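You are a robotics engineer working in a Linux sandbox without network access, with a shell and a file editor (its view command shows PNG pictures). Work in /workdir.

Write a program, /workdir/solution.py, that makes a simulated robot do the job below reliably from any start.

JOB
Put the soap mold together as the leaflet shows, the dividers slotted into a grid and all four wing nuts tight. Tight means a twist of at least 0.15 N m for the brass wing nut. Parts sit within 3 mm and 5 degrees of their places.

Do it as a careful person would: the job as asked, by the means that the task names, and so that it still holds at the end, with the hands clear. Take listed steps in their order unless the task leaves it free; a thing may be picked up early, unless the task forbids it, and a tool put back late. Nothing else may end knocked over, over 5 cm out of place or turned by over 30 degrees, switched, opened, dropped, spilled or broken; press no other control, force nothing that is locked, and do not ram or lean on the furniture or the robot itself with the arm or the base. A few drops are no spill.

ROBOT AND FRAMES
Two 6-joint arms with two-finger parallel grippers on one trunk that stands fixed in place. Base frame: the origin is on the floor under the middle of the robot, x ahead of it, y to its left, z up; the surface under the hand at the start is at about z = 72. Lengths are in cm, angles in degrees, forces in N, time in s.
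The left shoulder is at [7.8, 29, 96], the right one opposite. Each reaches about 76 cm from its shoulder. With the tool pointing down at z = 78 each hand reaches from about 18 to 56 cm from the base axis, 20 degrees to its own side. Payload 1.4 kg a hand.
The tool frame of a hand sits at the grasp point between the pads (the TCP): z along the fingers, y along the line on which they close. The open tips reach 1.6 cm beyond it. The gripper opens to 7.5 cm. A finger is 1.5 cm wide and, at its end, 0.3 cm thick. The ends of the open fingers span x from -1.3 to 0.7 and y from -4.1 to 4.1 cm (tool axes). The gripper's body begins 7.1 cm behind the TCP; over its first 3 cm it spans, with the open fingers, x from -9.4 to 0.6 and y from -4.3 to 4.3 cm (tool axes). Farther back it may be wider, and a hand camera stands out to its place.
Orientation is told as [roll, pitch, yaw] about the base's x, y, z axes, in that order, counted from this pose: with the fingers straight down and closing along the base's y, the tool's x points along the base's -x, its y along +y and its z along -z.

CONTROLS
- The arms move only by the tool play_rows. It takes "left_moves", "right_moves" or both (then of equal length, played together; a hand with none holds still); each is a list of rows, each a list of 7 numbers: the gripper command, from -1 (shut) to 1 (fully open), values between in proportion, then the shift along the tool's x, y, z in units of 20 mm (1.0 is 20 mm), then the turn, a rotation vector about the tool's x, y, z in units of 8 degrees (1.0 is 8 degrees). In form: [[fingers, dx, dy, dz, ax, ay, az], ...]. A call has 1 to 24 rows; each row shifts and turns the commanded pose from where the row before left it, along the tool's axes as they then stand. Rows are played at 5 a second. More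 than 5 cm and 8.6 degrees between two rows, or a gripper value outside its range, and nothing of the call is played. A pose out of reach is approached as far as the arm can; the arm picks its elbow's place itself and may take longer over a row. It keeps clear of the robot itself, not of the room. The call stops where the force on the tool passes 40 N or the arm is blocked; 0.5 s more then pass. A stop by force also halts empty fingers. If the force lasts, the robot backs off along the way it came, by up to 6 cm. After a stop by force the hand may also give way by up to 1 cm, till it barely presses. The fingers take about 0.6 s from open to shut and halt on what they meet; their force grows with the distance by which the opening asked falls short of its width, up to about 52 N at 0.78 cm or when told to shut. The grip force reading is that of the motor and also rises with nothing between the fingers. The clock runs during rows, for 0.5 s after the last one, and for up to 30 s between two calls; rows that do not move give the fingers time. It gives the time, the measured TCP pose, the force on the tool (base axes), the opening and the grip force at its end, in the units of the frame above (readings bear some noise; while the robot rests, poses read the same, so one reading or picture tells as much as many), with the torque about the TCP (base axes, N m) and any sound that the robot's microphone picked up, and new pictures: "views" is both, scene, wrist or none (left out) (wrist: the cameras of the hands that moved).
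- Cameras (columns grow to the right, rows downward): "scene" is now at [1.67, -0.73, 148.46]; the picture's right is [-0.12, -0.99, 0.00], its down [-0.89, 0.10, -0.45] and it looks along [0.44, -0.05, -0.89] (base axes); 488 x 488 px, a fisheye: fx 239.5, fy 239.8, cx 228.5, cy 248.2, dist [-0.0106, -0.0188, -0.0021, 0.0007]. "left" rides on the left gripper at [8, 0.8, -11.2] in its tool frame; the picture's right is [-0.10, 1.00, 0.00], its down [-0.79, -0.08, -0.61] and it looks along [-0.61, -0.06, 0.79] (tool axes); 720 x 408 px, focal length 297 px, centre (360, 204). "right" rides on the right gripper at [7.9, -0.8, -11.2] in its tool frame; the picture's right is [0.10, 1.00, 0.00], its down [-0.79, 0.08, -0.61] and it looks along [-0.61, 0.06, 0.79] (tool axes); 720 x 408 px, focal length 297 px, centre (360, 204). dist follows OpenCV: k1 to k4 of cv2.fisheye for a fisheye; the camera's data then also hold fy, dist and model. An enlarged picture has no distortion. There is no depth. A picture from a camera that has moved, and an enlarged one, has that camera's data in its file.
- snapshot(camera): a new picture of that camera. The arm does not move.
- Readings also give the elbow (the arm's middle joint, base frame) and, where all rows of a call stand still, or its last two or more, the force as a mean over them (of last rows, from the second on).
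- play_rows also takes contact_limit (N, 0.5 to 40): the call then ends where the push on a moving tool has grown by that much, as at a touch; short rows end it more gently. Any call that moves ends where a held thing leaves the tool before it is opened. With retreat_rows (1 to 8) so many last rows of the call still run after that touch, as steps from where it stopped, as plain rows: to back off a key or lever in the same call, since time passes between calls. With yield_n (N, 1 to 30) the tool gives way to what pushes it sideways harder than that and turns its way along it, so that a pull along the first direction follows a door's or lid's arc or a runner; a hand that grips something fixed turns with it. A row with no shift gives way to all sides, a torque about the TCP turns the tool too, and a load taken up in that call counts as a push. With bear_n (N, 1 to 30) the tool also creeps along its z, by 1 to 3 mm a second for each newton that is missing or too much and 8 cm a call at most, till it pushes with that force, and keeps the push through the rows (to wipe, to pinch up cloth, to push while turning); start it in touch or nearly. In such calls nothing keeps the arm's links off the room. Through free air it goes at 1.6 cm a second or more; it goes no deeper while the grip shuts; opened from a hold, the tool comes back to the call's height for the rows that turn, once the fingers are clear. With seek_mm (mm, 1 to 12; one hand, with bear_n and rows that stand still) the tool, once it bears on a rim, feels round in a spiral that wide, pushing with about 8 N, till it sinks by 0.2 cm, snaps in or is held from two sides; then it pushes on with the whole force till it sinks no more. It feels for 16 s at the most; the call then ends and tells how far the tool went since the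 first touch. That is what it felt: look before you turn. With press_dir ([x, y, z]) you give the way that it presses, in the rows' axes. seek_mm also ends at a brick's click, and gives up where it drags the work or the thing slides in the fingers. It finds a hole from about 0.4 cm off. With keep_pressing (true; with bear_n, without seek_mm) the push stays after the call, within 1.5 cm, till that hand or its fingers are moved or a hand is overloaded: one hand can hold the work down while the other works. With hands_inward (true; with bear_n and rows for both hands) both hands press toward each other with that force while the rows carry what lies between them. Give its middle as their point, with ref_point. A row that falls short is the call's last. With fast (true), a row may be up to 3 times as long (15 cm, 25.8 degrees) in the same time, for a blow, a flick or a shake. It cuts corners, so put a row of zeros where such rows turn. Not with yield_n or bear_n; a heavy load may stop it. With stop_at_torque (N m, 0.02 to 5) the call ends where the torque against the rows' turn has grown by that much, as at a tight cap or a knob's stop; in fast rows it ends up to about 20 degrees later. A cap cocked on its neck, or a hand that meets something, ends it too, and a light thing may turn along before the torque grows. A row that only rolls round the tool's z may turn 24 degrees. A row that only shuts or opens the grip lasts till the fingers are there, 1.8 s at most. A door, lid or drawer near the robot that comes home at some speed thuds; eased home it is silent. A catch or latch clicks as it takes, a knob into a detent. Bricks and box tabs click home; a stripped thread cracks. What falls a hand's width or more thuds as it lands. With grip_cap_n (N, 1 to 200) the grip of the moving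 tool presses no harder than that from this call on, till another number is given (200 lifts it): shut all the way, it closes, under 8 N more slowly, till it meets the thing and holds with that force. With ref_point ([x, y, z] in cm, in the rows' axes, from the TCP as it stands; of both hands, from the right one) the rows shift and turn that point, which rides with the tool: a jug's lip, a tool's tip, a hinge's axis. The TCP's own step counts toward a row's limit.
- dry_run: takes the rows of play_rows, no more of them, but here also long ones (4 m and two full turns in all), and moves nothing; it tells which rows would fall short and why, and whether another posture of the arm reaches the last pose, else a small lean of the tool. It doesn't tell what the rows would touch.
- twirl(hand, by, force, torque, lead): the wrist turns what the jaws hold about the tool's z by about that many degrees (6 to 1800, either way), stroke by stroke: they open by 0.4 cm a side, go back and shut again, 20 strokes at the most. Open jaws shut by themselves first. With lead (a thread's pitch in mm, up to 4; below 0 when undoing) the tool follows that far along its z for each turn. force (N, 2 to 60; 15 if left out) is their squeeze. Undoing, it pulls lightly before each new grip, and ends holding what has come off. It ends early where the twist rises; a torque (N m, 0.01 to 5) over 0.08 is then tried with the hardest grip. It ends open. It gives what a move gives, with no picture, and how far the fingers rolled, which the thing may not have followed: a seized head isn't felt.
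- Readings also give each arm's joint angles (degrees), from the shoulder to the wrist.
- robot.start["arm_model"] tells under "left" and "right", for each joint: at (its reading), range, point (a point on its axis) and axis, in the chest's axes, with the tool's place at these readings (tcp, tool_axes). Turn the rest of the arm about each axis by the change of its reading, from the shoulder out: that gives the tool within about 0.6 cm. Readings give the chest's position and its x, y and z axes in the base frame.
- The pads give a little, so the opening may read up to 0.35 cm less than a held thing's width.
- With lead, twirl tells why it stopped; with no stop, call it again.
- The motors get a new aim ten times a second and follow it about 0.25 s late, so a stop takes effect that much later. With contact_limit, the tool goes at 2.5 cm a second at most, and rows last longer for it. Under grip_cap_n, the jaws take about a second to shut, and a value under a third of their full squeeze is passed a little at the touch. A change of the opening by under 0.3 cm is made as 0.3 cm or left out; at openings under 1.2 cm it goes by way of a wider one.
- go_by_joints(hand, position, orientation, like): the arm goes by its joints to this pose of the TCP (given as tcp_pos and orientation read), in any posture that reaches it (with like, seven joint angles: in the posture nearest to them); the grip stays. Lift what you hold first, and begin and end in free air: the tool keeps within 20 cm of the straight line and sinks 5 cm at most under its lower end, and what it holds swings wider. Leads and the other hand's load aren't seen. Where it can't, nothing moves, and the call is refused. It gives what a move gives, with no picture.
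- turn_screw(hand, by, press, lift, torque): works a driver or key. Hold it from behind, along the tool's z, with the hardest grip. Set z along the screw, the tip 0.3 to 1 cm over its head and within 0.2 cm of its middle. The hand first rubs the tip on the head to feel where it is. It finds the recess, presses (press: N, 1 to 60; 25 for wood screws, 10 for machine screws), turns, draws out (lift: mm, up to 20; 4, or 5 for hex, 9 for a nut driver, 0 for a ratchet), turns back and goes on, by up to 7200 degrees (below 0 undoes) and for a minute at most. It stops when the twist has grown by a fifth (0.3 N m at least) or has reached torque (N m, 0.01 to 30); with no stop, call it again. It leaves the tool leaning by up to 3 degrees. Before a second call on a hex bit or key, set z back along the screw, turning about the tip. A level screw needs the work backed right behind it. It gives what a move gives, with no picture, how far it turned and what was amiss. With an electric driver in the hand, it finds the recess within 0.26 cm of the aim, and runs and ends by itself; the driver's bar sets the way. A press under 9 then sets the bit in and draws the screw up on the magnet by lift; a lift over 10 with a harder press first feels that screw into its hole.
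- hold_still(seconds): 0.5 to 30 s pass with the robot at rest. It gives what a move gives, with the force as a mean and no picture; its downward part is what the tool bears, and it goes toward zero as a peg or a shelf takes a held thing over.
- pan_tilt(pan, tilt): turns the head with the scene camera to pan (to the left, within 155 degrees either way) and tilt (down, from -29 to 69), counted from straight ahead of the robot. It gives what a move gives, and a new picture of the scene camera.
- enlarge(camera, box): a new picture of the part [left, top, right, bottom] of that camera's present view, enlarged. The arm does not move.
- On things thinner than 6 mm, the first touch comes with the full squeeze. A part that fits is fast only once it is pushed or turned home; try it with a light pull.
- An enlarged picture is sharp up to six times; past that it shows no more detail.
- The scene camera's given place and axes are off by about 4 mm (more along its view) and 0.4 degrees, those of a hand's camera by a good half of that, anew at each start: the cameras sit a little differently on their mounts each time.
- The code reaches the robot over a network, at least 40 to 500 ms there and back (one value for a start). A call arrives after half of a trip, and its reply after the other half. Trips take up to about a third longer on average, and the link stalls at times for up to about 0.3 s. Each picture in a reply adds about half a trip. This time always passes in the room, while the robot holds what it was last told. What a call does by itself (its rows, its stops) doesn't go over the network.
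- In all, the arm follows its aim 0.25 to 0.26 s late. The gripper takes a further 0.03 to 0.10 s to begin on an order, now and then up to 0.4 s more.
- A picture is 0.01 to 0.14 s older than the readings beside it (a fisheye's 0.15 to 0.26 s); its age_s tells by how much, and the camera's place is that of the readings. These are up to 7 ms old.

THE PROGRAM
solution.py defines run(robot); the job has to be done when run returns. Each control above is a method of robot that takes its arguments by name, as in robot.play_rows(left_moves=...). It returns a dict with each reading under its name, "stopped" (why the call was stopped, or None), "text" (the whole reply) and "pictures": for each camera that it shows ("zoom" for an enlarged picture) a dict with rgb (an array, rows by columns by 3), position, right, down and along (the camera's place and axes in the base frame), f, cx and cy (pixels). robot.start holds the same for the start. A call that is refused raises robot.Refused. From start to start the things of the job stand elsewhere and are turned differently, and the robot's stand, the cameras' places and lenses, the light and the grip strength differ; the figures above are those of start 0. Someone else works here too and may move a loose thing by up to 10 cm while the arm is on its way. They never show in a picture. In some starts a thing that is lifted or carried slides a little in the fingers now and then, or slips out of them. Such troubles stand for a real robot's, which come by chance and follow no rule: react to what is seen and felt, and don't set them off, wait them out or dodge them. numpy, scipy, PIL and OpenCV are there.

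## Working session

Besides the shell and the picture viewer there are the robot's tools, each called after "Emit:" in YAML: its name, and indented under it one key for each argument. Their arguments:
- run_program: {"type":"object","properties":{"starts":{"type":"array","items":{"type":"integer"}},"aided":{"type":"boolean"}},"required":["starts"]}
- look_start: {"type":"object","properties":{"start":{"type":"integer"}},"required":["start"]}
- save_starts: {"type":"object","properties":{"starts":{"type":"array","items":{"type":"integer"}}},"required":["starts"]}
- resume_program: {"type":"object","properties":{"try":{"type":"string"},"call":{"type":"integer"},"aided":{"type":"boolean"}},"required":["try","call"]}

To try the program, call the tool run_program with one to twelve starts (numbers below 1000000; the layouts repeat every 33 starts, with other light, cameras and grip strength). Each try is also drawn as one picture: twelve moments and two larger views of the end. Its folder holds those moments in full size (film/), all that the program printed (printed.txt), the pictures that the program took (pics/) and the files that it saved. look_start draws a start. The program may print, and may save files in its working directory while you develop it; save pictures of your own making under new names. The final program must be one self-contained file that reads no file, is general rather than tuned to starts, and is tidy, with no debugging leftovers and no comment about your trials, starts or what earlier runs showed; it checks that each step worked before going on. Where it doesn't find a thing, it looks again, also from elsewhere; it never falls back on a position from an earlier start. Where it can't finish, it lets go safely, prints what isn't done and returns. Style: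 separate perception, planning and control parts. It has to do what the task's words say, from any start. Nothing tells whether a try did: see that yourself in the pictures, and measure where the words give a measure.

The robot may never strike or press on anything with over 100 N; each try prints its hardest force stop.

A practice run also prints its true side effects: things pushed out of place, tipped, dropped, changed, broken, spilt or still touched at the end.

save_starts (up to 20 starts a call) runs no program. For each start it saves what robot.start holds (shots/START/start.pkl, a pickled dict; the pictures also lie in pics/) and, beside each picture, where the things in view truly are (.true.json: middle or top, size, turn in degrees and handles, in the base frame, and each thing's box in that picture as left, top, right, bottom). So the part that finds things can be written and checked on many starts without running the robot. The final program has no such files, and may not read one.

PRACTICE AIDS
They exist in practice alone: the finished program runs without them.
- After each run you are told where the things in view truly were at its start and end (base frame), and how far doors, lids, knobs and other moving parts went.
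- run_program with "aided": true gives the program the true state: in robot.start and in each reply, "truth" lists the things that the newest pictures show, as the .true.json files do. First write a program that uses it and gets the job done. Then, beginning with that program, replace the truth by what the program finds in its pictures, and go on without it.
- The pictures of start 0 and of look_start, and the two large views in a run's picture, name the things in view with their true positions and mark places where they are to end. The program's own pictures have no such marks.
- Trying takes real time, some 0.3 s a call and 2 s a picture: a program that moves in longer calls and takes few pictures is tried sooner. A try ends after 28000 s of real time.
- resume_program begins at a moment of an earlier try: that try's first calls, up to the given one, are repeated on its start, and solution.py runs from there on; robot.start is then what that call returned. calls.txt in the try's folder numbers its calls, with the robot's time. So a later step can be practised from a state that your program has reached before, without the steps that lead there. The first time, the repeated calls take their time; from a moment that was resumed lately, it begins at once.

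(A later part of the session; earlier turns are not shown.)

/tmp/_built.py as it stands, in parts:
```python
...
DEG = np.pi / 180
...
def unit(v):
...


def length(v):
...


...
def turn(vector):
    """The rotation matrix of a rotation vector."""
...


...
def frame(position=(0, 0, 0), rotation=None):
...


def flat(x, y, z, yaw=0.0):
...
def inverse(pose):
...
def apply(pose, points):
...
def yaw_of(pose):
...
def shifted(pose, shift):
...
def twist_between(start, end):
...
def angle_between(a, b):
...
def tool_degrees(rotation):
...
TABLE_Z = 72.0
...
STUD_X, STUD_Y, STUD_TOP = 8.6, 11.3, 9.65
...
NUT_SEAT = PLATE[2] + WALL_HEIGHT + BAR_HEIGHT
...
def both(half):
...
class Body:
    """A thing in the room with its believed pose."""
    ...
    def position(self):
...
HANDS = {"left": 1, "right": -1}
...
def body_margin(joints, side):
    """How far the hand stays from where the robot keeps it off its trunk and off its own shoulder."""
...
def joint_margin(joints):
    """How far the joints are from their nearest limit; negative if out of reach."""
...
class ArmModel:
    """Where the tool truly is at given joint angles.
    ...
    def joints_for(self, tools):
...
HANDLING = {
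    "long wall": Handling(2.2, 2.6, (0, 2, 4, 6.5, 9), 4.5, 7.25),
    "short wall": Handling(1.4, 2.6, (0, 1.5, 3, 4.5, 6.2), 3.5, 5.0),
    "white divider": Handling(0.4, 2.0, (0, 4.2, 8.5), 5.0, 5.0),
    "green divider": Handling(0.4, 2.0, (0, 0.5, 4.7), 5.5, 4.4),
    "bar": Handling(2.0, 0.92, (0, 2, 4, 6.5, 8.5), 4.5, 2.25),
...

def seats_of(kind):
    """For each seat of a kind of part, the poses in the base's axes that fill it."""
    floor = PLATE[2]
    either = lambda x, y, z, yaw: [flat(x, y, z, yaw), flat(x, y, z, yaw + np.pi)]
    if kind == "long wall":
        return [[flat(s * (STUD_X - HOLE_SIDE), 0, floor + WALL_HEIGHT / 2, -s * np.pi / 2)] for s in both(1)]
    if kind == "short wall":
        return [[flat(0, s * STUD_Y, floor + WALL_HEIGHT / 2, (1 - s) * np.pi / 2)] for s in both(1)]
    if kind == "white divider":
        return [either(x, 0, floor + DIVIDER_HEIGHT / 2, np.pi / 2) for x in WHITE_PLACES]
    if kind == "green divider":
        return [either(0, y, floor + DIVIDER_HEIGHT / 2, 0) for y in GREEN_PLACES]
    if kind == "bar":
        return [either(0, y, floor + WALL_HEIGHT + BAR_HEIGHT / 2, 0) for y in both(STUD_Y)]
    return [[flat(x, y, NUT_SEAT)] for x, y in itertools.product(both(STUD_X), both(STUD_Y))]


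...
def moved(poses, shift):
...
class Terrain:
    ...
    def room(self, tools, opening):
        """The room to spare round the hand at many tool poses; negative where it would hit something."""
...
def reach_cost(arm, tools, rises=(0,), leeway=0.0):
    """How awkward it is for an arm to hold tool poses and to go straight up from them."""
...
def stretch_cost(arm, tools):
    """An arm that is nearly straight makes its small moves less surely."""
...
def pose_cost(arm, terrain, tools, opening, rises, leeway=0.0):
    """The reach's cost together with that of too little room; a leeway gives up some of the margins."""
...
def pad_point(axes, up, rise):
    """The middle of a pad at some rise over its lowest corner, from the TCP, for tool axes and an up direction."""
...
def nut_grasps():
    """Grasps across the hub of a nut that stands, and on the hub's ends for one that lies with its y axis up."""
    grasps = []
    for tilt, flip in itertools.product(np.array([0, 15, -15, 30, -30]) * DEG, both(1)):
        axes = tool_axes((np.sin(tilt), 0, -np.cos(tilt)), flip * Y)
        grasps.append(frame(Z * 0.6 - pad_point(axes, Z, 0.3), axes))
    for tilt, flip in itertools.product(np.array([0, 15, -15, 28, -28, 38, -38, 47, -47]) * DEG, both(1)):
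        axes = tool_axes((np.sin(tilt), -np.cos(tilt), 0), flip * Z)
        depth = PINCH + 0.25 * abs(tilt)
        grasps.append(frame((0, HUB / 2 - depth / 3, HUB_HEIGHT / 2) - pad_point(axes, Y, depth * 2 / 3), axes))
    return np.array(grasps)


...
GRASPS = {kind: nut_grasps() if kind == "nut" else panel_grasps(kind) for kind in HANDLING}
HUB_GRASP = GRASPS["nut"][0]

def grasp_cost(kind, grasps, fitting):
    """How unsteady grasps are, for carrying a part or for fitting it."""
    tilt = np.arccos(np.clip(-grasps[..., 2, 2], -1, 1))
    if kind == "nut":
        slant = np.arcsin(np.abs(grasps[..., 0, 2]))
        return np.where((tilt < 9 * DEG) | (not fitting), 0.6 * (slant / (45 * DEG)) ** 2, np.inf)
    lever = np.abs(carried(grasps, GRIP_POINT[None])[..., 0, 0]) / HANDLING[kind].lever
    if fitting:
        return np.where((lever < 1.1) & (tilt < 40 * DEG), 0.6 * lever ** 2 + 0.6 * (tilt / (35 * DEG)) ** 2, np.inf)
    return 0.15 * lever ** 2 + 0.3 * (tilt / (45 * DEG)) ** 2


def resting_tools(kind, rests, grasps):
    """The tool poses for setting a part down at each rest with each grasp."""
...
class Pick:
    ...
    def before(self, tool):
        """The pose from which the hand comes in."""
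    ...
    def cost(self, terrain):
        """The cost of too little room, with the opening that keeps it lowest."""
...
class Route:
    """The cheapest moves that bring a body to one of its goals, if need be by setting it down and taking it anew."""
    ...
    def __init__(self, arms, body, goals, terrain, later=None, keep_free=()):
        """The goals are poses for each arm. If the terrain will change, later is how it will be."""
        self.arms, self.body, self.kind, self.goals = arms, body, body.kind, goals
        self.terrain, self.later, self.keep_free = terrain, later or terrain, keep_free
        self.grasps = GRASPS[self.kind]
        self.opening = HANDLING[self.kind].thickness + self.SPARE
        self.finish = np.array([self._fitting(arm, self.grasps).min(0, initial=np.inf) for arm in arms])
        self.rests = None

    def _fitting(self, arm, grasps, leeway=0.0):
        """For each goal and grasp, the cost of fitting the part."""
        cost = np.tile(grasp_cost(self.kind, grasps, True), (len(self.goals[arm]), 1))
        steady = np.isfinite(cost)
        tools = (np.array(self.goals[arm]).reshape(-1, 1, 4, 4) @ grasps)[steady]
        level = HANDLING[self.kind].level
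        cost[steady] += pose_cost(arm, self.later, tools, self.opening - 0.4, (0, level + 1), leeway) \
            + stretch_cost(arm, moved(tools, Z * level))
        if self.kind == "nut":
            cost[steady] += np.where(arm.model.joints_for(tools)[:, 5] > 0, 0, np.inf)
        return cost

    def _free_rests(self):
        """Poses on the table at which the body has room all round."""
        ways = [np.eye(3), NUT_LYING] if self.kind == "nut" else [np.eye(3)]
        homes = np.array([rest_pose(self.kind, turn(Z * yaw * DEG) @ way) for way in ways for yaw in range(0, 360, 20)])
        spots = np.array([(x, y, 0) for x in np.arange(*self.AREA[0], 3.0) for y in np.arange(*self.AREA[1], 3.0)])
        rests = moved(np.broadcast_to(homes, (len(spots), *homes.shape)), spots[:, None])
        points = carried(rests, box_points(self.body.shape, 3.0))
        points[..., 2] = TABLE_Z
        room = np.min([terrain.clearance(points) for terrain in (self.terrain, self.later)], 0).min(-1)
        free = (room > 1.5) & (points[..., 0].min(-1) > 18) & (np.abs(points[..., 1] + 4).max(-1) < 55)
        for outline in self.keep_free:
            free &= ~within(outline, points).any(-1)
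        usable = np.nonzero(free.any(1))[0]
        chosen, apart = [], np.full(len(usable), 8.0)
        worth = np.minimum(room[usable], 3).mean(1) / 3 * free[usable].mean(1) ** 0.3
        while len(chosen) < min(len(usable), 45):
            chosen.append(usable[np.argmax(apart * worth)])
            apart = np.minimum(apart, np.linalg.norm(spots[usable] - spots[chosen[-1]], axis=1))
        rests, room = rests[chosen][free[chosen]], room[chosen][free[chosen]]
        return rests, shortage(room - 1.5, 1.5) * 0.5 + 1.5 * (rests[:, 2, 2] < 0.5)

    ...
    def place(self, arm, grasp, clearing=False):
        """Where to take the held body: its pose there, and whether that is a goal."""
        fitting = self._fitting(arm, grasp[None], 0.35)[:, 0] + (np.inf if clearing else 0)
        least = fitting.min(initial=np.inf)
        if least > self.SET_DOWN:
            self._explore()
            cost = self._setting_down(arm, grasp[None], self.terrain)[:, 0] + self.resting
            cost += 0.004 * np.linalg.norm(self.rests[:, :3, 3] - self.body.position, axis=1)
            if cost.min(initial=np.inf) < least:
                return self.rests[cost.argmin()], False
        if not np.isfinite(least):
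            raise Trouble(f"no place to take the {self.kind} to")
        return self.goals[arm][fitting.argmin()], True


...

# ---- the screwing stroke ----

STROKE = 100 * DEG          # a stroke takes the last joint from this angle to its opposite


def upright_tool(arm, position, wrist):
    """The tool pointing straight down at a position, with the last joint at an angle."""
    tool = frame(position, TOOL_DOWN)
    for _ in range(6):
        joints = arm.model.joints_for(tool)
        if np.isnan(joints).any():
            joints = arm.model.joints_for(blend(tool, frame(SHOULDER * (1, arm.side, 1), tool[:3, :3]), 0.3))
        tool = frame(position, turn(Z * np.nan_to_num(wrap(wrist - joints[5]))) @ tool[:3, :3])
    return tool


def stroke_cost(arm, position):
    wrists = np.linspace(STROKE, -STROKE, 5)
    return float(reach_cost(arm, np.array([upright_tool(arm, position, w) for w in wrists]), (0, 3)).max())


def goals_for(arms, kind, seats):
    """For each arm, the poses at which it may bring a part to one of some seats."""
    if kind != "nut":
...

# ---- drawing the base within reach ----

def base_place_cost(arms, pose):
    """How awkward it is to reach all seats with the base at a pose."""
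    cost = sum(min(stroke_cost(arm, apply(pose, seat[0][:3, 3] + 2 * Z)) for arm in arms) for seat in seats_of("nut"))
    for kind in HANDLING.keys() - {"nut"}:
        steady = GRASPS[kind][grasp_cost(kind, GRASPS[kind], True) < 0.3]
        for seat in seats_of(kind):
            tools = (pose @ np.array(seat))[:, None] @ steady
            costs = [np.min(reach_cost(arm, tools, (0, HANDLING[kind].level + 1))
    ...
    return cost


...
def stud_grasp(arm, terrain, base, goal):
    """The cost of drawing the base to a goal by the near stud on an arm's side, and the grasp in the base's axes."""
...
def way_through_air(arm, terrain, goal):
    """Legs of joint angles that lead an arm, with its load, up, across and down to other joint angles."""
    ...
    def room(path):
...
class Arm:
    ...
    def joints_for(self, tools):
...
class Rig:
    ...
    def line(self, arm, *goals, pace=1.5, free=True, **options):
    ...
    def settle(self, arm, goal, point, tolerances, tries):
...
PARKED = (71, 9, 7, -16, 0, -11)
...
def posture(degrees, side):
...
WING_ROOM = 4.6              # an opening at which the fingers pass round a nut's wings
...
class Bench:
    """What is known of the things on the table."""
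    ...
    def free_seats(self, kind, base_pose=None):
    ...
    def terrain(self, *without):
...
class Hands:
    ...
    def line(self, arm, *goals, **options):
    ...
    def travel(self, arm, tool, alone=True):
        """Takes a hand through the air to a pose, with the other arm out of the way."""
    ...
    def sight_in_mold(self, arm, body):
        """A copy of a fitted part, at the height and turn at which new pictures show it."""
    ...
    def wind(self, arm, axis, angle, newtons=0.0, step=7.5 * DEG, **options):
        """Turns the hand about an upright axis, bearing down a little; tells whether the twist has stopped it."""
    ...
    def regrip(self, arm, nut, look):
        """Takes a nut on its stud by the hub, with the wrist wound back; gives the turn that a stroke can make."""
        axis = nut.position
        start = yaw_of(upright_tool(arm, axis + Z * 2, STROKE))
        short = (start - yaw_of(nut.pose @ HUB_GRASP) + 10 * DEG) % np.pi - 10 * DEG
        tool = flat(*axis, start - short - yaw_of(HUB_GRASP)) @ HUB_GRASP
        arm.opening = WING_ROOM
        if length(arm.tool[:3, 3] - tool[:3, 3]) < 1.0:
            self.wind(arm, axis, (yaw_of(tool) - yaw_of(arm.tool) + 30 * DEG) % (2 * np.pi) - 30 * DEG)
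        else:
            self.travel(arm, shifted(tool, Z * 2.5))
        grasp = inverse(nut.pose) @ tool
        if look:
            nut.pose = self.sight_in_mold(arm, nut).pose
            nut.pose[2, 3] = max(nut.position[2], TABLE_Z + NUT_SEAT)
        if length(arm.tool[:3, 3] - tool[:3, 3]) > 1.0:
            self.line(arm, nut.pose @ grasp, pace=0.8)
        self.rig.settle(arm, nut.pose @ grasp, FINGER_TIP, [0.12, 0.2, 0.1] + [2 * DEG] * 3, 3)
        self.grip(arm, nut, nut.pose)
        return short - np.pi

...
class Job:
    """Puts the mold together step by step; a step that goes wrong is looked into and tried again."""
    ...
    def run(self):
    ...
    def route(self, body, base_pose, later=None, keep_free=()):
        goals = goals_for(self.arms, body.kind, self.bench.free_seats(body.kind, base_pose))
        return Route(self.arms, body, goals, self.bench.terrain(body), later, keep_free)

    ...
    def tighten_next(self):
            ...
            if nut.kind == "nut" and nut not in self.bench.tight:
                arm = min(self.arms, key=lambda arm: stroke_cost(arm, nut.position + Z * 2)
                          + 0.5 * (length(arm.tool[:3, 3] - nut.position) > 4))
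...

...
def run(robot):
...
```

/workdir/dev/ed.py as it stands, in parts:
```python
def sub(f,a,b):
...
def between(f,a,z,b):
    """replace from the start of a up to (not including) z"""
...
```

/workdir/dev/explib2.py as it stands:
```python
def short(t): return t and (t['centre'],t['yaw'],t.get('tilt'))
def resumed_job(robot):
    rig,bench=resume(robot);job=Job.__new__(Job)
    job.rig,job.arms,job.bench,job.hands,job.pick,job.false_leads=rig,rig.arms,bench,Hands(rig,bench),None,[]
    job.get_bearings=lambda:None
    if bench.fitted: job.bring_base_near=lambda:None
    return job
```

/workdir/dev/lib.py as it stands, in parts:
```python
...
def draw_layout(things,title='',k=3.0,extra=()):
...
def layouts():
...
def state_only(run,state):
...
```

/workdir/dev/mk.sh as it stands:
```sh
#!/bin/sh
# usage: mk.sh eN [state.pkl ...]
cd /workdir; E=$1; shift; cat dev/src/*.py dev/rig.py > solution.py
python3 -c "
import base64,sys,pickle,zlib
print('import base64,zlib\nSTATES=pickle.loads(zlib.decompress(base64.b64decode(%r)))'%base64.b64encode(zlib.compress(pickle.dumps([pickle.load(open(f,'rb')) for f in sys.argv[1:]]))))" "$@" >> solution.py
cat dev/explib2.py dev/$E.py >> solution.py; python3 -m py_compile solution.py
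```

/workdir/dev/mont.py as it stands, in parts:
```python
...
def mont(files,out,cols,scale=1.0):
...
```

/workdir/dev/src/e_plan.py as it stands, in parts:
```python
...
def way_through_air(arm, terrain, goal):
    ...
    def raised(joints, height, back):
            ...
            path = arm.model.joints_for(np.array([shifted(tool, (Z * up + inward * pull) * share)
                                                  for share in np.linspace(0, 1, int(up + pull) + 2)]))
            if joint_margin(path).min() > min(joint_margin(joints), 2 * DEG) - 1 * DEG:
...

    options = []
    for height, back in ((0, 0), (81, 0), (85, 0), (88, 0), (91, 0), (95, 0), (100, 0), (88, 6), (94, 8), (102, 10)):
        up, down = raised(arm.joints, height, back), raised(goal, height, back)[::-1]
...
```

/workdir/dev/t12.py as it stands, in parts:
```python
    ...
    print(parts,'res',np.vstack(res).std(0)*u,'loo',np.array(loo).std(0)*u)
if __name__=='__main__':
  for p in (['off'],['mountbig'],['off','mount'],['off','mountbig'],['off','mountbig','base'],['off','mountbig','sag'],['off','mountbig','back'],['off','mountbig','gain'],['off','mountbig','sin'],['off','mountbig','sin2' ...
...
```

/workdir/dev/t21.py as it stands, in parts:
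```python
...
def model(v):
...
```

```bash
cd /workdir/dev; cat > t40.py <<'E'
from lib import *
rig,bench=state_only('035_start7',386)
for a in rig.arms:
    print(a.hand,a.model.offsets/DEG)
    for s in seats_of('nut'):
        p=apply(bench.base.pose,s[0][:3,3])+Z*2
        T=np.array([upright_tool(a,p,w) for w in np.linspace(STROKE,-STROKE,5)])
        print(p,stroke_cost(a,p),(a.model.joints_for(T)[:,2]/DEG).round(),(a.model.joints_for(moved(T,Z*3))[:,2]/DEG).round(),(joint_margin(a.model.joints_for(moved(T,Z*3)))/DEG).round())
for x in range(30,44,2): print(x,[round(base_place_cost(rig.arms,flat(x,y,72)),2) for y in (-9,-6,-3,0,3,6,9)])
E
python3 t40.py
```

```text
left [-0.5   0.51 -0.01 -1.14  0.4   1.19]
[ 31.59 -10.9   82.6 ] inf [-25. -49.  nan -51. -27.] [-29. -57.  nan -60. -31.] [ 18.   5. -57.   2.  17.]
[32.63 11.68 82.6 ] 0.0 [30. 20. 15. 20. 30.] [27. 17. 12. 17. 26.] [18. 36. 35. 36. 18.]
[ 48.77 -11.69  82.6 ] inf [nan nan nan nan nan] [nan nan nan nan nan] [-57. -57. -57. -57. -57.]
[49.81 10.89 82.6 ] inf [-21. -42. -59. -43. -22.] [-25. -47.  nan -49. -26.] [ 18.  10. -57.   9.  18.]
right [-0.36  0.21  0.21  2.33 -0.23 -0.95]
[ 31.59 -10.9   82.6 ] 0.000551266386378269 [33. 24. 19. 24. 33.] [30. 21. 16. 20. 30.] [18. 40. 39. 40. 18.]
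[32.63 11.68 82.6 ] inf [-26. -50.  nan -51. -26.] [-30. -59.  nan -59. -31.] [ 18.   3. -57.   3.  18.]
[ 48.77 -11.69  82.6 ] 0.014214121776536824 [-12. -28. -38. -29. -12.] [-15. -33. -44. -33. -16.] [18. 20. 14. 19. 18.]
[49.81 10.89 82.6 ] inf [nan nan nan nan nan] [nan nan nan nan nan] [-57. -57. -57. -57. -57.]
30 [np.float64(inf), np.float64(inf), np.float64(inf), np.float64(inf), np.float64(inf), np.float64(inf), np.float64(inf)]
32 [np.float64(inf), np.float64(inf), np.float64(inf), np.float64(inf), np.float64(inf), np.float64(inf), np.float64(inf)]
34 [np.float64(inf), np.float64(inf), np.float64(inf), np.float64(inf), np.float64(inf), np.float64(inf), np.float64(inf)]
36 [np.float64(inf), np.float64(inf), np.float64(inf), np.float64(inf), np.float64(inf), np.float64(inf), np.float64(inf)]
38 [np.float64(inf), np.float64(inf), np.float64(inf), np.float64(inf), np.float64(1.95), np.float64(2.44), np.float64(inf)]
40 [np.float64(inf), np.float64(inf), np.float64(inf), np.float64(1.01), np.float64(1.56), np.float64(inf), np.float64(inf)]
42 [np.float64(inf), np.float64(inf), np.float64(inf), np.float64(inf), np.float64(inf), np.float64(inf), np.float64(inf)]
```

```bash
cd /workdir/dev; cat > p.py <<'E'
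from ed import *
sub('e','''    return [[flat(x, y, NUT_SEAT)] for x, y in itertools.product(both(STUD_X), both(STUD_Y))]''',
'''    return [list(moved(SPINS[::3], (x, y, NUT_SEAT))) for x, y in itertools.product(both(STUD_X), both(STUD_Y))]''')
sub('e','''

def seats_of(kind):''','''SPINS = np.array([flat(0, 0, 0, yaw) for yaw in np.arange(0, 360, 4) * DEG])


def seats_of(kind):''')
sub('e','''frame(Z * 0.6 - pad_point(axes, Z, 0.3), axes))''','''frame(Z * (0.6 - 0.3 * abs(tilt)) - pad_point(axes, Z, 0.3), axes))''')
sub('e','''HUB_GRASP = GRASPS["nut"][0]''','''HUB_GRASP = GRASPS["nut"][3]          # it leans so that the wrist stays over the nut as the hand turns''')
sub('e','''        slant = np.arcsin(np.abs(grasps[..., 0, 2]))
        return np.where((tilt < 9 * DEG) | (not fitting), 0.6 * (slant / (45 * DEG)) ** 2, np.inf)''',
'''        slant = np.arcsin(np.abs(grasps[..., 0, 2]))
        return np.where((tilt < 23 * DEG) | (not fitting), 0.6 * (slant / (45 * DEG)) ** 2, np.inf)''')
sub('e','''        """The goals are poses for each arm. If the terrain will change, later is how it will be."""
        self.arms, self.body, self.kind, self.goals = arms, body, body.kind, goals''',
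'''        """If the terrain will have changed when the body is taken again, later is how it will be."""
        self.arms, self.body, self.kind, self.goals = arms, body, body.kind, np.array(goals)''')
between('e','''        cost = np.tile(grasp_cost(self.kind, grasps, True), (len(self.goals[arm]), 1))''','''    def _free_rests(self):''',
'''        cost = np.tile(grasp_cost(self.kind, grasps, True), (len(self.goals), 1))
        if self.kind == "nut":
            cost += turning_cost(arm, self.goals[:, None], grasps, leeway)
        steady = np.isfinite(cost)
        tools = (self.goals[:, None] @ grasps)[steady]
        level = HANDLING[self.kind].level
        cost[steady] += pose_cost(arm, self.later, tools, self.opening - 0.4, (0, level + 1), leeway) \\
            + stretch_cost(arm, moved(tools, Z * level))
        return cost

''')
sub('e','return self.goals[arm][fitting.argmin()], True','return self.goals[fitting.argmin()], True')
between('e','''# ---- the screwing stroke ----''','''# ---- drawing the base within reach ----''','''# ---- the screwing stroke ----

WOUND_BACK = 95 * DEG          # the last joint's angle at the start of a stroke


def turning_cost(arm, nuts, grasps, leeway=0.0):
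    """How awkward it is to give nuts at some poses a good half turn."""
    tools = np.array([nuts @ flat(0, 0, 0, angle) @ grasps for angle in np.linspace(0, -190 * DEG, 5)])
    return (reach_cost(arm, tools, (0, 3), leeway) + 0.5 * stretch_cost(arm, tools)).max(0)


def stroke_start(arm, position):
    """The pose of a nut at which the hand on its hub has its wrist wound back."""
    poses = moved(SPINS, position)
    wrists = np.nan_to_num(arm.model.joints_for(poses @ HUB_GRASP)[:, 5])
    return poses[np.abs(wrists - WOUND_BACK).argmin()]


def stroke_cost(arm, position):
    return float(turning_cost(arm, stroke_start(arm, position), HUB_GRASP))


''')
sub('e','apply(pose, seat[0][:3, 3] + 2 * Z))','apply(pose, seat[0][:3, 3]))')
between('h','''        axis = nut.position
        start = yaw_of(upright_tool''','''        self.rig.settle(arm, nut.pose @ grasp''','''        axis = nut.position
        start = yaw_of(stroke_start(arm, axis))
        short = (start - yaw_of(nut.pose) + 10 * DEG) % np.pi - 10 * DEG
        tool = flat(*axis, start - short) @ HUB_GRASP
        arm.opening = WING_ROOM
        if length(arm.tool[:3, 3] - tool[:3, 3]) < 1.5:
            self.wind(arm, axis, (yaw_of(tool) - yaw_of(arm.tool) + 30 * DEG) % (2 * np.pi) - 30 * DEG)
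        else:
            self.travel(arm, shifted(tool, Z * 2.5))
        grasp = inverse(nut.pose) @ tool
        if look:
            nut.pose = self.sight_in_mold(arm, nut).pose
            nut.pose[2, 3] = max(nut.position[2], TABLE_Z + NUT_SEAT)
        miss = twist_between(arm.tool, nut.pose @ grasp)
        if length(miss[:3]) > 1.0 or length(miss[3:]) > 5 * DEG:
            self.line(arm, nut.pose @ grasp, pace=0.8)
''')
sub('i','''        goals = goals_for(self.arms, body.kind, self.bench.free_seats(body.kind, base_pose))
        return Route(self.arms, body, goals, self.bench.terrain(body), later, keep_free)''',
'''        """The route to any free seat; nuts go to the far studs first, which only one arm reaches."""
        seats = self.bench.free_seats(body.kind, base_pose)
        if body.kind == "nut":
            seats = [seat for seat in seats if seat[0][0, 3] > base_pose[0, 3]] or seats
        return Route(self.arms, body, sum(seats, []), self.bench.terrain(body), later, keep_free)''')
sub('i','stroke_cost(arm, nut.position + Z * 2)','stroke_cost(arm, nut.position)')
E
python3 p.py; cat > t40.py <<'E'
from lib import *
rig,bench=state_only('035_start7',386)
print(HUB_GRASP)
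for a in rig.arms:
    for s in seats_of('nut'):
        p=apply(bench.base.pose,s[0][:3,3]);S=stroke_start(a,p)
        T=np.array([S@flat(0,0,0,w)@HUB_GRASP for w in np.linspace(0,-190*DEG,5)])
        print(a.hand,p,round(stroke_cost(a,p),2),(a.model.joints_for(T)[:,2]/DEG).round(),(a.model.joints_for(T)[:,5]/DEG).round(),body_margin(np.nan_to_num(a.model.joints_for(T)),a.side).round(1))
for x in range(30,48,2): print(x,[float(round(base_place_cost(rig.arms,flat(x,y,72)),2)) for y in (-12,-9,-6,-3,0,3,6,9,12)])
for x in (32,34,36,38,40,42,44):
  pose=flat(x,0,72);out=[]
  out.append([round(min(stroke_cost(arm, apply(pose, seat[0][:3, 3])) for arm in rig.arms),1) for seat in seats_of("nut")])
  for kind in list(HANDLING)[:-1]:
    steady = GRASPS[kind][grasp_cost(kind, GRASPS[kind], True) < 0.3]
    o=[]
    for seat in seats_of(kind):
        tools = (pose @ np.array(seat))[:, None] @ steady
        o.append(tuple(float(np.min(reach_cost(arm, tools, (0, HANDLING[kind].level + 1))+ grasp_cost(kind, steady, True)).round(1)) for arm in rig.arms))
    out.append(o)
  print(x,out)
E
python3 t40.py
```

```text
[[-0.97  0.    0.26 -0.24]
 [ 0.    1.    0.    0.  ]
 [-0.26  0.   -0.97  1.9 ]
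 [ 0.    0.    0.    1.  ]]
left [ 31.59 -10.9   80.6 ] 0.23 [-33. -23. -20. -24. -33.] [ 94.  45.  -1. -48. -97.] [3.9 4.  6.5 6.8 4.7]
left [32.63 11.68 80.6 ] 0.0 [26. 31. 33. 31. 26.] [ 95.  47.  -0. -47. -96.] [7.1 3.9 4.5 8.8 5.6]
left [ 48.77 -11.69  80.6 ] inf [nan nan nan nan nan] [ 96.  48.   1. -46. -95.] [13.6 10.6  5.  10.2 13.4]
left [49.81 10.89 80.6 ] 0.09 [-28. -19. -16. -19. -28.] [ 96.  47.   0. -47. -95.] [25.8 19.7 19.7 26.  23.5]
right [ 31.59 -10.9   80.6 ] 0.0 [30. 34. 36. 34. 29.] [ 96.  47.   0. -47. -95.] [4.2 7.7 3.6 3.7 5.8]
right [32.63 11.68 80.6 ] 0.18 [-32. -23. -20. -24. -34.] [ 95.  46.  -0. -47. -96.] [4.6 6.7 6.  3.7 4.1]
right [ 48.77 -11.69  80.6 ] 0.0 [-16.  -9.  -7. -10. -18.] [ 94.  45.  -1. -48. -97.] [22.4 24.9 18.2 18.4 24.8]
right [49.81 10.89 80.6 ] inf [nan nan nan nan nan] [ 94.  45.  -2. -48. -97.] [13.4 10.   5.  10.7 13.7]
30 [inf, inf, inf, inf, inf, inf, inf, inf, inf]
32 [inf, inf, inf, inf, inf, inf, inf, inf, inf]
34 [inf, 1.82, 0.91, 0.56, 0.35, 0.58, 0.94, 1.38, inf]
36 [1.73, 1.4, 0.75, 0.55, 0.19, 0.23, 0.67, 0.9, 1.7]
38 [2.06, 1.74, 1.07, 0.79, 0.33, 0.57, 0.86, 1.43, 1.9]
40 [3.08, 2.87, 1.78, 1.16, 0.64, 0.99, 1.19, 1.88, inf]
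42 [inf, inf, inf, 1.85, 1.68, 1.53, 2.1, inf, inf]
44 [inf, inf, inf, inf, 3.68, 3.04, inf, inf, inf]
46 [inf, inf, inf, inf, inf, inf, inf, inf, inf]
32 [[inf, inf, 0.0, 0.0], [(inf, inf), (0.0, 0.0)], [(0.0, 0.0), (0.0, 0.0)], [(0.0, 0.0), (0.0, 0.0)], [(0.0, 0.0), (0.0, 0.0), (0.0, 0.0), (0.0, 0.0)], [(0.0, 0.0), (0.0, 0.0)]]
34 [[0.1, 0.1, 0.0, 0.0], [(0.0, 0.3), (0.0, 0.0)], [(0.0, 0.0), (0.0, 0.0)], [(0.0, 0.0), (0.0, 0.0)], [(0.0, 0.0), (0.0, 0.0), (0.0, 0.0), (0.0, 0.0)], [(0.0, 0.0), (0.0, 0.0)]]
36 [[0.0, 0.0, 0.0, 0.0], [(0.0, 0.0), (0.0, 0.0)], [(0.2, 0.0), (0.0, 0.0)], [(0.0, 0.0), (0.0, 0.0)], [(0.0, 0.0), (0.0, 0.0), (0.0, 0.0), (0.0, 0.0)], [(0.2, 0.0), (0.0, 0.0)]]
38 [[0.0, 0.0, 0.0, 0.0], [(0.0, 0.0), (0.2, 0.0)], [(0.2, 0.0), (0.0, 0.2)], [(0.0, 0.0), (0.0, 0.0)], [(0.0, 0.0), (0.0, 0.0), (0.0, 0.0), (0.0, 0.0)], [(0.2, 0.0), (0.0, 0.2)]]
40 [[0.0, 0.0, 0.0, 0.0], [(0.0, 0.0), (0.2, 0.2)], [(0.4, 0.0), (0.0, 0.2)], [(0.0, 0.0), (0.0, 0.0)], [(0.0, 0.0), (0.0, 0.0), (0.0, 0.0), (0.0, 0.0)], [(0.4, 0.0), (0.0, 0.2)]]
42 [[0.0, 0.0, 0.1, 0.2], [(0.0, 0.0), (1.1, 0.2)], [(inf, 0.0), (0.0, 0.4)], [(0.0, 0.0), (0.0, 0.0)], [(0.1, 0.0), (0.0, 0.0), (0.0, 0.0), (0.0, 0.0)], [(inf, 0.0), (0.0, 0.4)]]
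44 [[0.0, 0.0, 0.3, 0.8], [(0.0, 0.0), (1.0, 0.9)], [(inf, 0.0), (0.0, inf)], [(0.0, 0.0), (0.0, 0.0)], [(0.2, 0.0), (0.0, 0.0), (0.0, 0.0), (0.0, 0.2)], [(inf, 0.0), (0.0, inf)]]
```

```bash
cd /workdir/dev; cat > t20.py <<'E'
from lib import *
class FakeArm:
    def __init__(s,hand):
        s.hand,s.side=hand,HANDS[hand];s.model=ArmModel(s.side);s.joints=posture(PARKED,s.side);s.load=None;s.width=s.opening=4
    tool=property(lambda s:s.model.tool(s.joints))
LOG=[];EXTRA=[]
def report(*a):
    if a[0]=='TROUBLE': LOG.append('TROUBLE %s'%a[1])
    if a[0]=='plan': report.cost=a[2]
save_state=short=true_of=lambda *a:None
class M:
    quality=lambda s,*a:1
class FakeHands:
    def __init__(s,arms,bench): s.arms,s.bench=arms,bench
    def fly(s,a,q): way_through_air(a,s.bench.terrain(a.load),q);a.joints=q
    def park(s,a):
        if np.abs(a.joints-posture(PARKED,a.side)).max()>.01: s.fly(a,posture(PARKED,a.side))
    def travel(s,a,tool):
        for o in s.arms:
            if o is not a: s.park(o)
        s.fly(a,a.model.joints_for(tool))
    def look(s,*a,**k): return M()
    def up(s,a,tool):
        for lean in (.5,1,3):
            q=a.model.joints_for(shifted(tool,3.5*unit(Z-lean*tool[:3,2])))
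            if joint_margin(q)>0: break
        else: LOG.append('NO BACKOFF');q=a.model.joints_for(tool)
        a.joints=q
    def take(s,p):
        a,b=p.arm,p.body;a.opening=a.width=p.opening;t=p.tool
        s.travel(a,p.before(t))
        a.load,a.hold=b,inverse(p.grasp);a.opening=a.width=HANDLING[b.kind].thickness;a.joints=a.model.joints_for(shifted(t,Z*2))
        s.note='%s:%s c%.1f t%.0f%s'%(a.hand[0].upper(),b.kind[:5],report.cost,angle_between(t[:3,2],-Z)/DEG,' skew%s'%np.rint(p.skew/DEG).astype(int) if p.skew.any() else '')
        s.n=getattr(s,'n',0)+1;s.odd=p.skew.any() or report.cost>(4 if b.kind=='nut' else 1.5)
        return True
    def set_down(s,a,rest,grasp):
        b=a.load;tool=resting_tools(b.kind,rest[None],grasp[None])[0,0]
        if s.odd or b.kind!='nut': LOG.append(s.note+'>')
        s.travel(a,shifted(tool,Z*2));a.load=None;b.pose=rest;s.up(a,tool);EXTRA.append(Body(b.kind,rest))
    def fit_in(s,a,goal):
        b=a.load;tool=goal@inverse(a.hold)
        if s.odd: LOG.append(s.note)
        s.travel(a,shifted(tool,Z*(HANDLING[b.kind].level+1.3)));a.load=None;b.pose=goal;s.bench.fitted.append(b);s.up(a,tool)
    start_nut=fit_in
    def tighten(s,a,nut):
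        tool=stroke_start(a,nut.position)@HUB_GRASP;s.travel(a,shifted(tool,Z*2.5))
    def draw_base(s,goal):
        base=s.bench.base
        for a in s.arms: s.park(a)
        G={a:stud_grasp(a,s.bench.terrain(base),base,goal) for a in s.arms}
        for a,(c,g) in G.items(): s.fly(a,a.model.joints_for(shifted(base.pose@g,Z*5)))
        LOG.append('draw %s->%s c%s'%(base.position[:2].round(),goal[:2,3].round(),[round(float(c),1) for c,g in G.values()]))
        base.pose=goal;EXTRA.append(Body('base',goal))
        for a,(c,g) in G.items(): a.joints=a.model.joints_for(shifted(goal@g,Z*5.5))
class R:
    class Refused(Exception):pass
def simulate(things):
    job=Job.__new__(Job);job.arms=[FakeArm(h) for h in HANDS];job.bench=Bench(things);job.hands=FakeHands(job.arms,job.bench)
    job.pick=None;job.false_leads=[];job.get_bearings=lambda:None
    class rig: robot=R
    job.rig=rig
    def rec(t): raise RuntimeError(t)
    job.recover=rec
    try: job.run()
    except (RuntimeError,Trouble) as e: LOG.append('FAIL %s %s'%(e,[(b.kind,b.position[:2].round()) for a in job.arms for b in [a.load] if b]))
    return job
if __name__=='__main__':
  LL=layouts();ims=[]
  for s in map(int,sys.argv[1:]):
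    t0=time.time();things=LL[s];orig=[Body(b.kind,b.pose) for b in things];LOG.clear();EXTRA.clear()
    job=simulate(things)
    print(s,'%.0fs'%(time.time()-t0),getattr(job.hands,'n',0),'picks',' | '.join(LOG),flush=True)
    ims.append(draw_layout(orig,str(s),extra=EXTRA))
  mont(ims,'/tmp/m%s.png'%sys.argv[1],4)
E
export OMP_NUM_THREADS=1 OPENBLAS_NUM_THREADS=1; (python3 t20.py 0 1 2 3 4 5 6 7 8 9 > /tmp/a.txt 2>&1 &  python3 t20.py 10 11 12 13 14 15 16 17 18 19 > /tmp/b.txt 2>&1; wait); cat /tmp/a.txt /tmp/b.txt
```

```text
Traceback (most recent call last):
  File "/workdir/dev/t20.py", line 71, in <module>
    job=simulate(things)
  File "/workdir/dev/t20.py", line 64, in simulate
    try: job.run()
         ~~~~~~~^^
  File "/tmp/_built.py", line 2576, in run
    self.bring_base_near()
    ~~~~~~~~~~~~~~~~~~~~^^
  File "/tmp/_built.py", line 2768, in bring_base_near
    self.persist(step, 30)
    ~~~~~~~~~~~~^^^^^^^^^^
  File "/tmp/_built.py", line 2589, in persist
    if not step():
           ~~~~^^
  File "/tmp/_built.py", line 2760, in step
    self.move([self.route(body, goal, later, keep_free) for body in blocking], clearing=True)
    ~~~~~~~~~^^^^^^^^^^^^^^^^^^^^^^^^^^^^^^^^^^^^^^^^^^^^^^^^^^^^^^^^^^^^^^^^^^^^^^^^^^^^^^^^
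  File "/tmp/_built.py", line 2728, in move
    report("plan", route.kind, round(cost, 2), route.body.position)
    ^^^^^^
NameError: name 'report' is not defined. Did you mean: 'repr'?
Traceback (most recent call last):
  File "/workdir/dev/t20.py", line 71, in <module>
    job=simulate(things)
  File "/workdir/dev/t20.py", line 64, in simulate
    try: job.run()
         ~~~~~~~^^
  File "/tmp/_built.py", line 2576, in run
    self.bring_base_near()
    ~~~~~~~~~~~~~~~~~~~~^^
  File "/tmp/_built.py", line 2768, in bring_base_near
    self.persist(step, 30)
    ~~~~~~~~~~~~^^^^^^^^^^
  File "/tmp/_built.py", line 2589, in persist
    if not step():
           ~~~~^^
  File "/tmp/_built.py", line 2760, in step
    self.move([self.route(body, goal, later, keep_free) for body in blocking], clearing=True)
    ~~~~~~~~~^^^^^^^^^^^^^^^^^^^^^^^^^^^^^^^^^^^^^^^^^^^^^^^^^^^^^^^^^^^^^^^^^^^^^^^^^^^^^^^^
  File "/tmp/_built.py", line 2728, in move
    report("plan", route.kind, round(cost, 2), route.body.position)
    ^^^^^^
NameError: name 'report' is not defined. Did you mean: 'repr'?
```

```bash
cd /workdir/dev; sed -i 's/^class M:$/import lib;lib.report=report;lib.save_state=lib.short=lib.true_of=short\nclass M:/' t20.py
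export OMP_NUM_THREADS=1 OPENBLAS_NUM_THREADS=1; (python3 t20.py 0 1 2 3 4 5 6 7 8 9 > /tmp/a.txt 2>&1 &  python3 t20.py 10 11 12 13 14 15 16 17 18 19 > /tmp/b.txt 2>&1; wait); cat /tmp/a.txt /tmp/b.txt
```

```text
0 26s 22 picks draw [56. -2.]->[36. -2.] c[0.0, 0.0] | L:long  c1.6 t20> | R:short c4.7 t14 skew[  1 -10   0] | R:short c5.5 t42 skew[ -4 -20 -10]>
1 35s 23 picks L:long  c1.6 t10> | draw [ 55. -13.]->[40. -4.] c[0.2, 0.0] | R:short c7.7 t46 skew[ 10  -3 -20]> | R:short c1.6 t10>
2 33s 24 picks draw [60. -1.]->[34.  0.] c[0.1, 0.1] | L:long  c1.8 t38> | R:short c5.0 t39 skew[ 6 -8 10]> | R:short c12.0 t58 skew[ -1 -48  -9]>
3 33s 23 picks R:short c1.5 t0> | draw [56. -2.]->[34.  2.] c[0.0, 0.0] | L:long  c2.1 t38> | R:short c5.1 t46 skew[ -2 -10 -10]>
4 31s 19 picks draw [ 56. -13.]->[ 38. -14.] c[0.9, 0.0] | L:long  c1.6 t20> | R:short c4.8 t22 skew[ -1 -10   0] | R:short c5.0 t39 skew[  3 -10  10] | TROUBLE no way to take the nut | FAIL no way to take the nut []
5 22s 23 picks draw [55. -7.]->[34. -7.] c[0.1, 0.0] | L:long  c1.9 t20> | R:short c2.0 t45>
6 31s 22 picks L:long  c1.5 t0> | draw [60. -7.]->[38.  0.] c[0.9, 0.0] | R:short c4.9 t31 skew[ -4  -9 -10] | R:short c8.2 t57 skew[-19 -35 -19]>
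7 35s 21 picks draw [61. -7.]->[38. -6.] c[0.9, 0.1] | L:long  c1.6 t10> | R:short c4.8 t14 skew[-3 -9  0] | R:short c6.3 t31 skew[ -2 -30   0]
8 26s 22 picks draw [ 55. -12.]->[34. -6.] c[0.3, 0.0] | R:short c2.0 t52> | R:bar c2.2 t38> | R:nut c8.7 t47 skew[ 0  0 30]>
9 16s 6 picks draw [56.  3.]->[34. -0.] c[0.0, 0.0] | L:long  c1.5 t10> | TROUBLE the left arm finds no free way | FAIL the left arm finds no free way []
10 32s 23 picks L:long  c1.5 t0> | draw [56. -7.]->[36. -1.] c[0.1, 0.0] | R:short c2.6 t52> | R:nut c4.2 t47> | R:nut c8.7 t47 skew[  0   0 -30]>
11 21s 21 picks draw [55.  4.]->[36.  1.] c[0.0, 0.0] | R:short c1.8 t45>
12 27s 22 picks draw [55.  8.]->[34.  4.] c[0.0, 0.1] | L:long  c1.5 t0> | R:short c1.9 t45> | L:nut c10.1 t47 skew[ 0  0 45]>
13 9s 5 picks draw [55. -2.]->[36.  1.] c[0.0, 0.0] | L:long  c3.3 t0> | TROUBLE the left arm finds no free way | FAIL the left arm finds no free way []
14 32s 23 picks draw [61. -7.]->[38. -2.] c[0.9, 0.1] | L:long  c2.1 t10> | R:short c8.1 t62 skew[ 22 -33  10]> | L:bar c7.5 t45 skew[ 0  0 40]>
15 31s 23 picks draw [59.  4.]->[34.  1.] c[0.0, 0.1] | R:short c1.8 t45> | R:short c5.4 t46 skew[ 4 -9 20]>
16 30s 23 picks draw [54. -7.]->[34. -3.] c[0.0, 0.0] | L:long  c1.5 t0> | R:short c1.6 t38 | R:short c5.3 t22 skew[ -3 -20   0]> | R:nut c10.0 t47 skew[  0   0 -45]>
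17 29s 21 picks draw [ 55. -12.]->[34. -5.] c[0.3, 0.0] | R:short c5.2 t22 skew[ -5 -19   0] | R:short c6.8 t52 skew[ 21 -22  10]>
18 29s 23 picks draw [55. -2.]->[34. -0.] c[0.0, 0.0] | L:long  c2.1 t38> | R:short c5.5 t53 skew[ 5 -9 20]> | R:bar c5.3 t20 skew[ 0  0 10]
19 11s 5 picks draw [55. -2.]->[36. -1.] c[0.0, 0.0] | L:long  c1.9 t10> | TROUBLE the left arm finds no free way | FAIL the left arm finds no free way []
```

```bash
cd /workdir/dev; cat > t41.py <<'E'
from t20 import *
import t20
LL=layouts();ims=[]
old=FakeHands.fly
def fly(s,a,q):
    try: old(s,a,q)
    except Trouble:
        print('from',a.joints/DEG,a.tool[:3,3],tool_degrees(a.tool[:3,:3]),'\nto',q/DEG,a.model.tool(q)[:3,3],tool_degrees(a.model.tool(q)[:3,:3]),a.load and a.load.kind)
        print(body_margin(np.array([a.joints,q]),a.side),s.bench.terrain(a.load).room(np.array([a.tool,a.model.tool(q)]),a.opening))
        ims.append(draw_layout(s.bench.things,'',4,extra=[Body(a.load.kind,a.model.tool(q)@a.hold)] if a.load else []))
        raise
FakeHands.fly=fly
for s in (9,13,19): simulate(LL[s])
mont(ims,'/tmp/m.png',3)
E
python3 t41.py
```

```text
from [  2.5    2.54  57.68 -62.41   9.76  77.31] [26.56 29.49 79.55] [ -0. -10.  80.] 
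to [ -5.88   3.55  58.6  -62.15  -0.   -94.12] [27.04 32.25 79.46] [   0.    0. -100.] None
[3.31 2.81] [0.75 0.76]
from [   5.88   -1.37   63.67  -62.3    -0.   -105.88] [24.74 36.19 79.46] [   0.    0. -100.] 
to [ 22.9    4.19  57.9  -62.08  -0.    57.1 ] [24.3  33.72 79.46] [ 0.  0. 80.] None
[0.5  1.16] [0.76 0.76]
from [ 15.53   4.32  55.8  -64.46   9.02  64.13] [26.9  34.45 79.55] [ -0. -10.  80.] 
to [   2.58    3.38   58.79  -62.17   -0.   -102.58] [27.04 35.25 79.46] [   0.    0. -100.] None
[3.66 2.81] [0.75 0.76]
```

View /tmp/m.png

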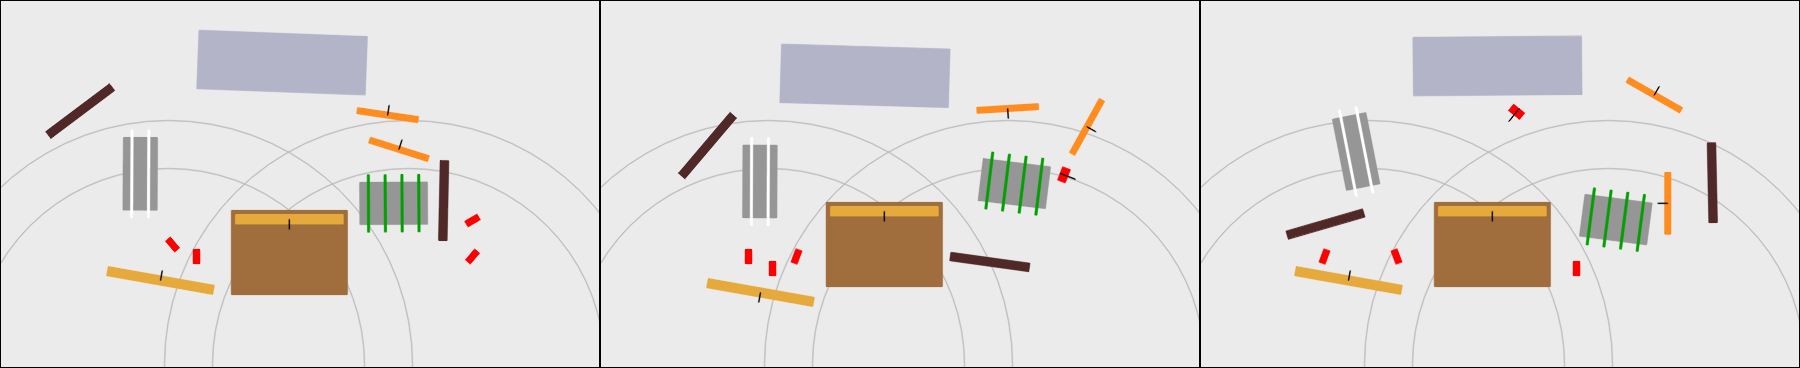

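```bash
cd /workdir/dev; cat > p.py <<'E'
from ed import *
sub('e','''    for height, back in ((0, 0), (81, 0), (85, 0), (88, 0), (91, 0), (95, 0), (100, 0), (88, 6), (94, 8), (102, 10)):''',
'''    for height, back in ((0, 0), (81, 0), (85, 0), (88, 0), (91, 0), (95, 0), (100, 0), (88, 6), (94, 8), (102, 10),
                         (86, -5), (91, -5), (91, -10), (97, -10)):''')
sub('e','int(up + pull) + 2','int(up + abs(pull)) + 2')
E
python3 p.py; export OMP_NUM_THREADS=1 OPENBLAS_NUM_THREADS=1; (python3 t20.py 9 13 > /tmp/a.txt 2>&1 &  python3 t20.py 19 > /tmp/b.txt 2>&1; wait); cat /tmp/a.txt /tmp/b.txt; cd ..; sh dev/mk.sh e22
```

```text
9 28s 23 picks draw [56.  3.]->[34. -0.] c[0.0, 0.0] | L:long  c1.5 t10> | R:short c5.6 t48 skew[ -5 -19 -10]> | L:bar c8.4 t45 skew[ 0  0 48]>
13 23s 22 picks draw [55. -2.]->[36.  1.] c[0.0, 0.0] | L:long  c3.3 t0> | R:short c5.9 t48 skew[  5 -20  20]>
19 22s 22 picks draw [55. -2.]->[36. -1.] c[0.0, 0.0] | L:long  c1.9 t10> | R:short c6.2 t55 skew[-13 -15 -20]> | R:nut c8.3 t47 skew[  0   0 -15]>
```

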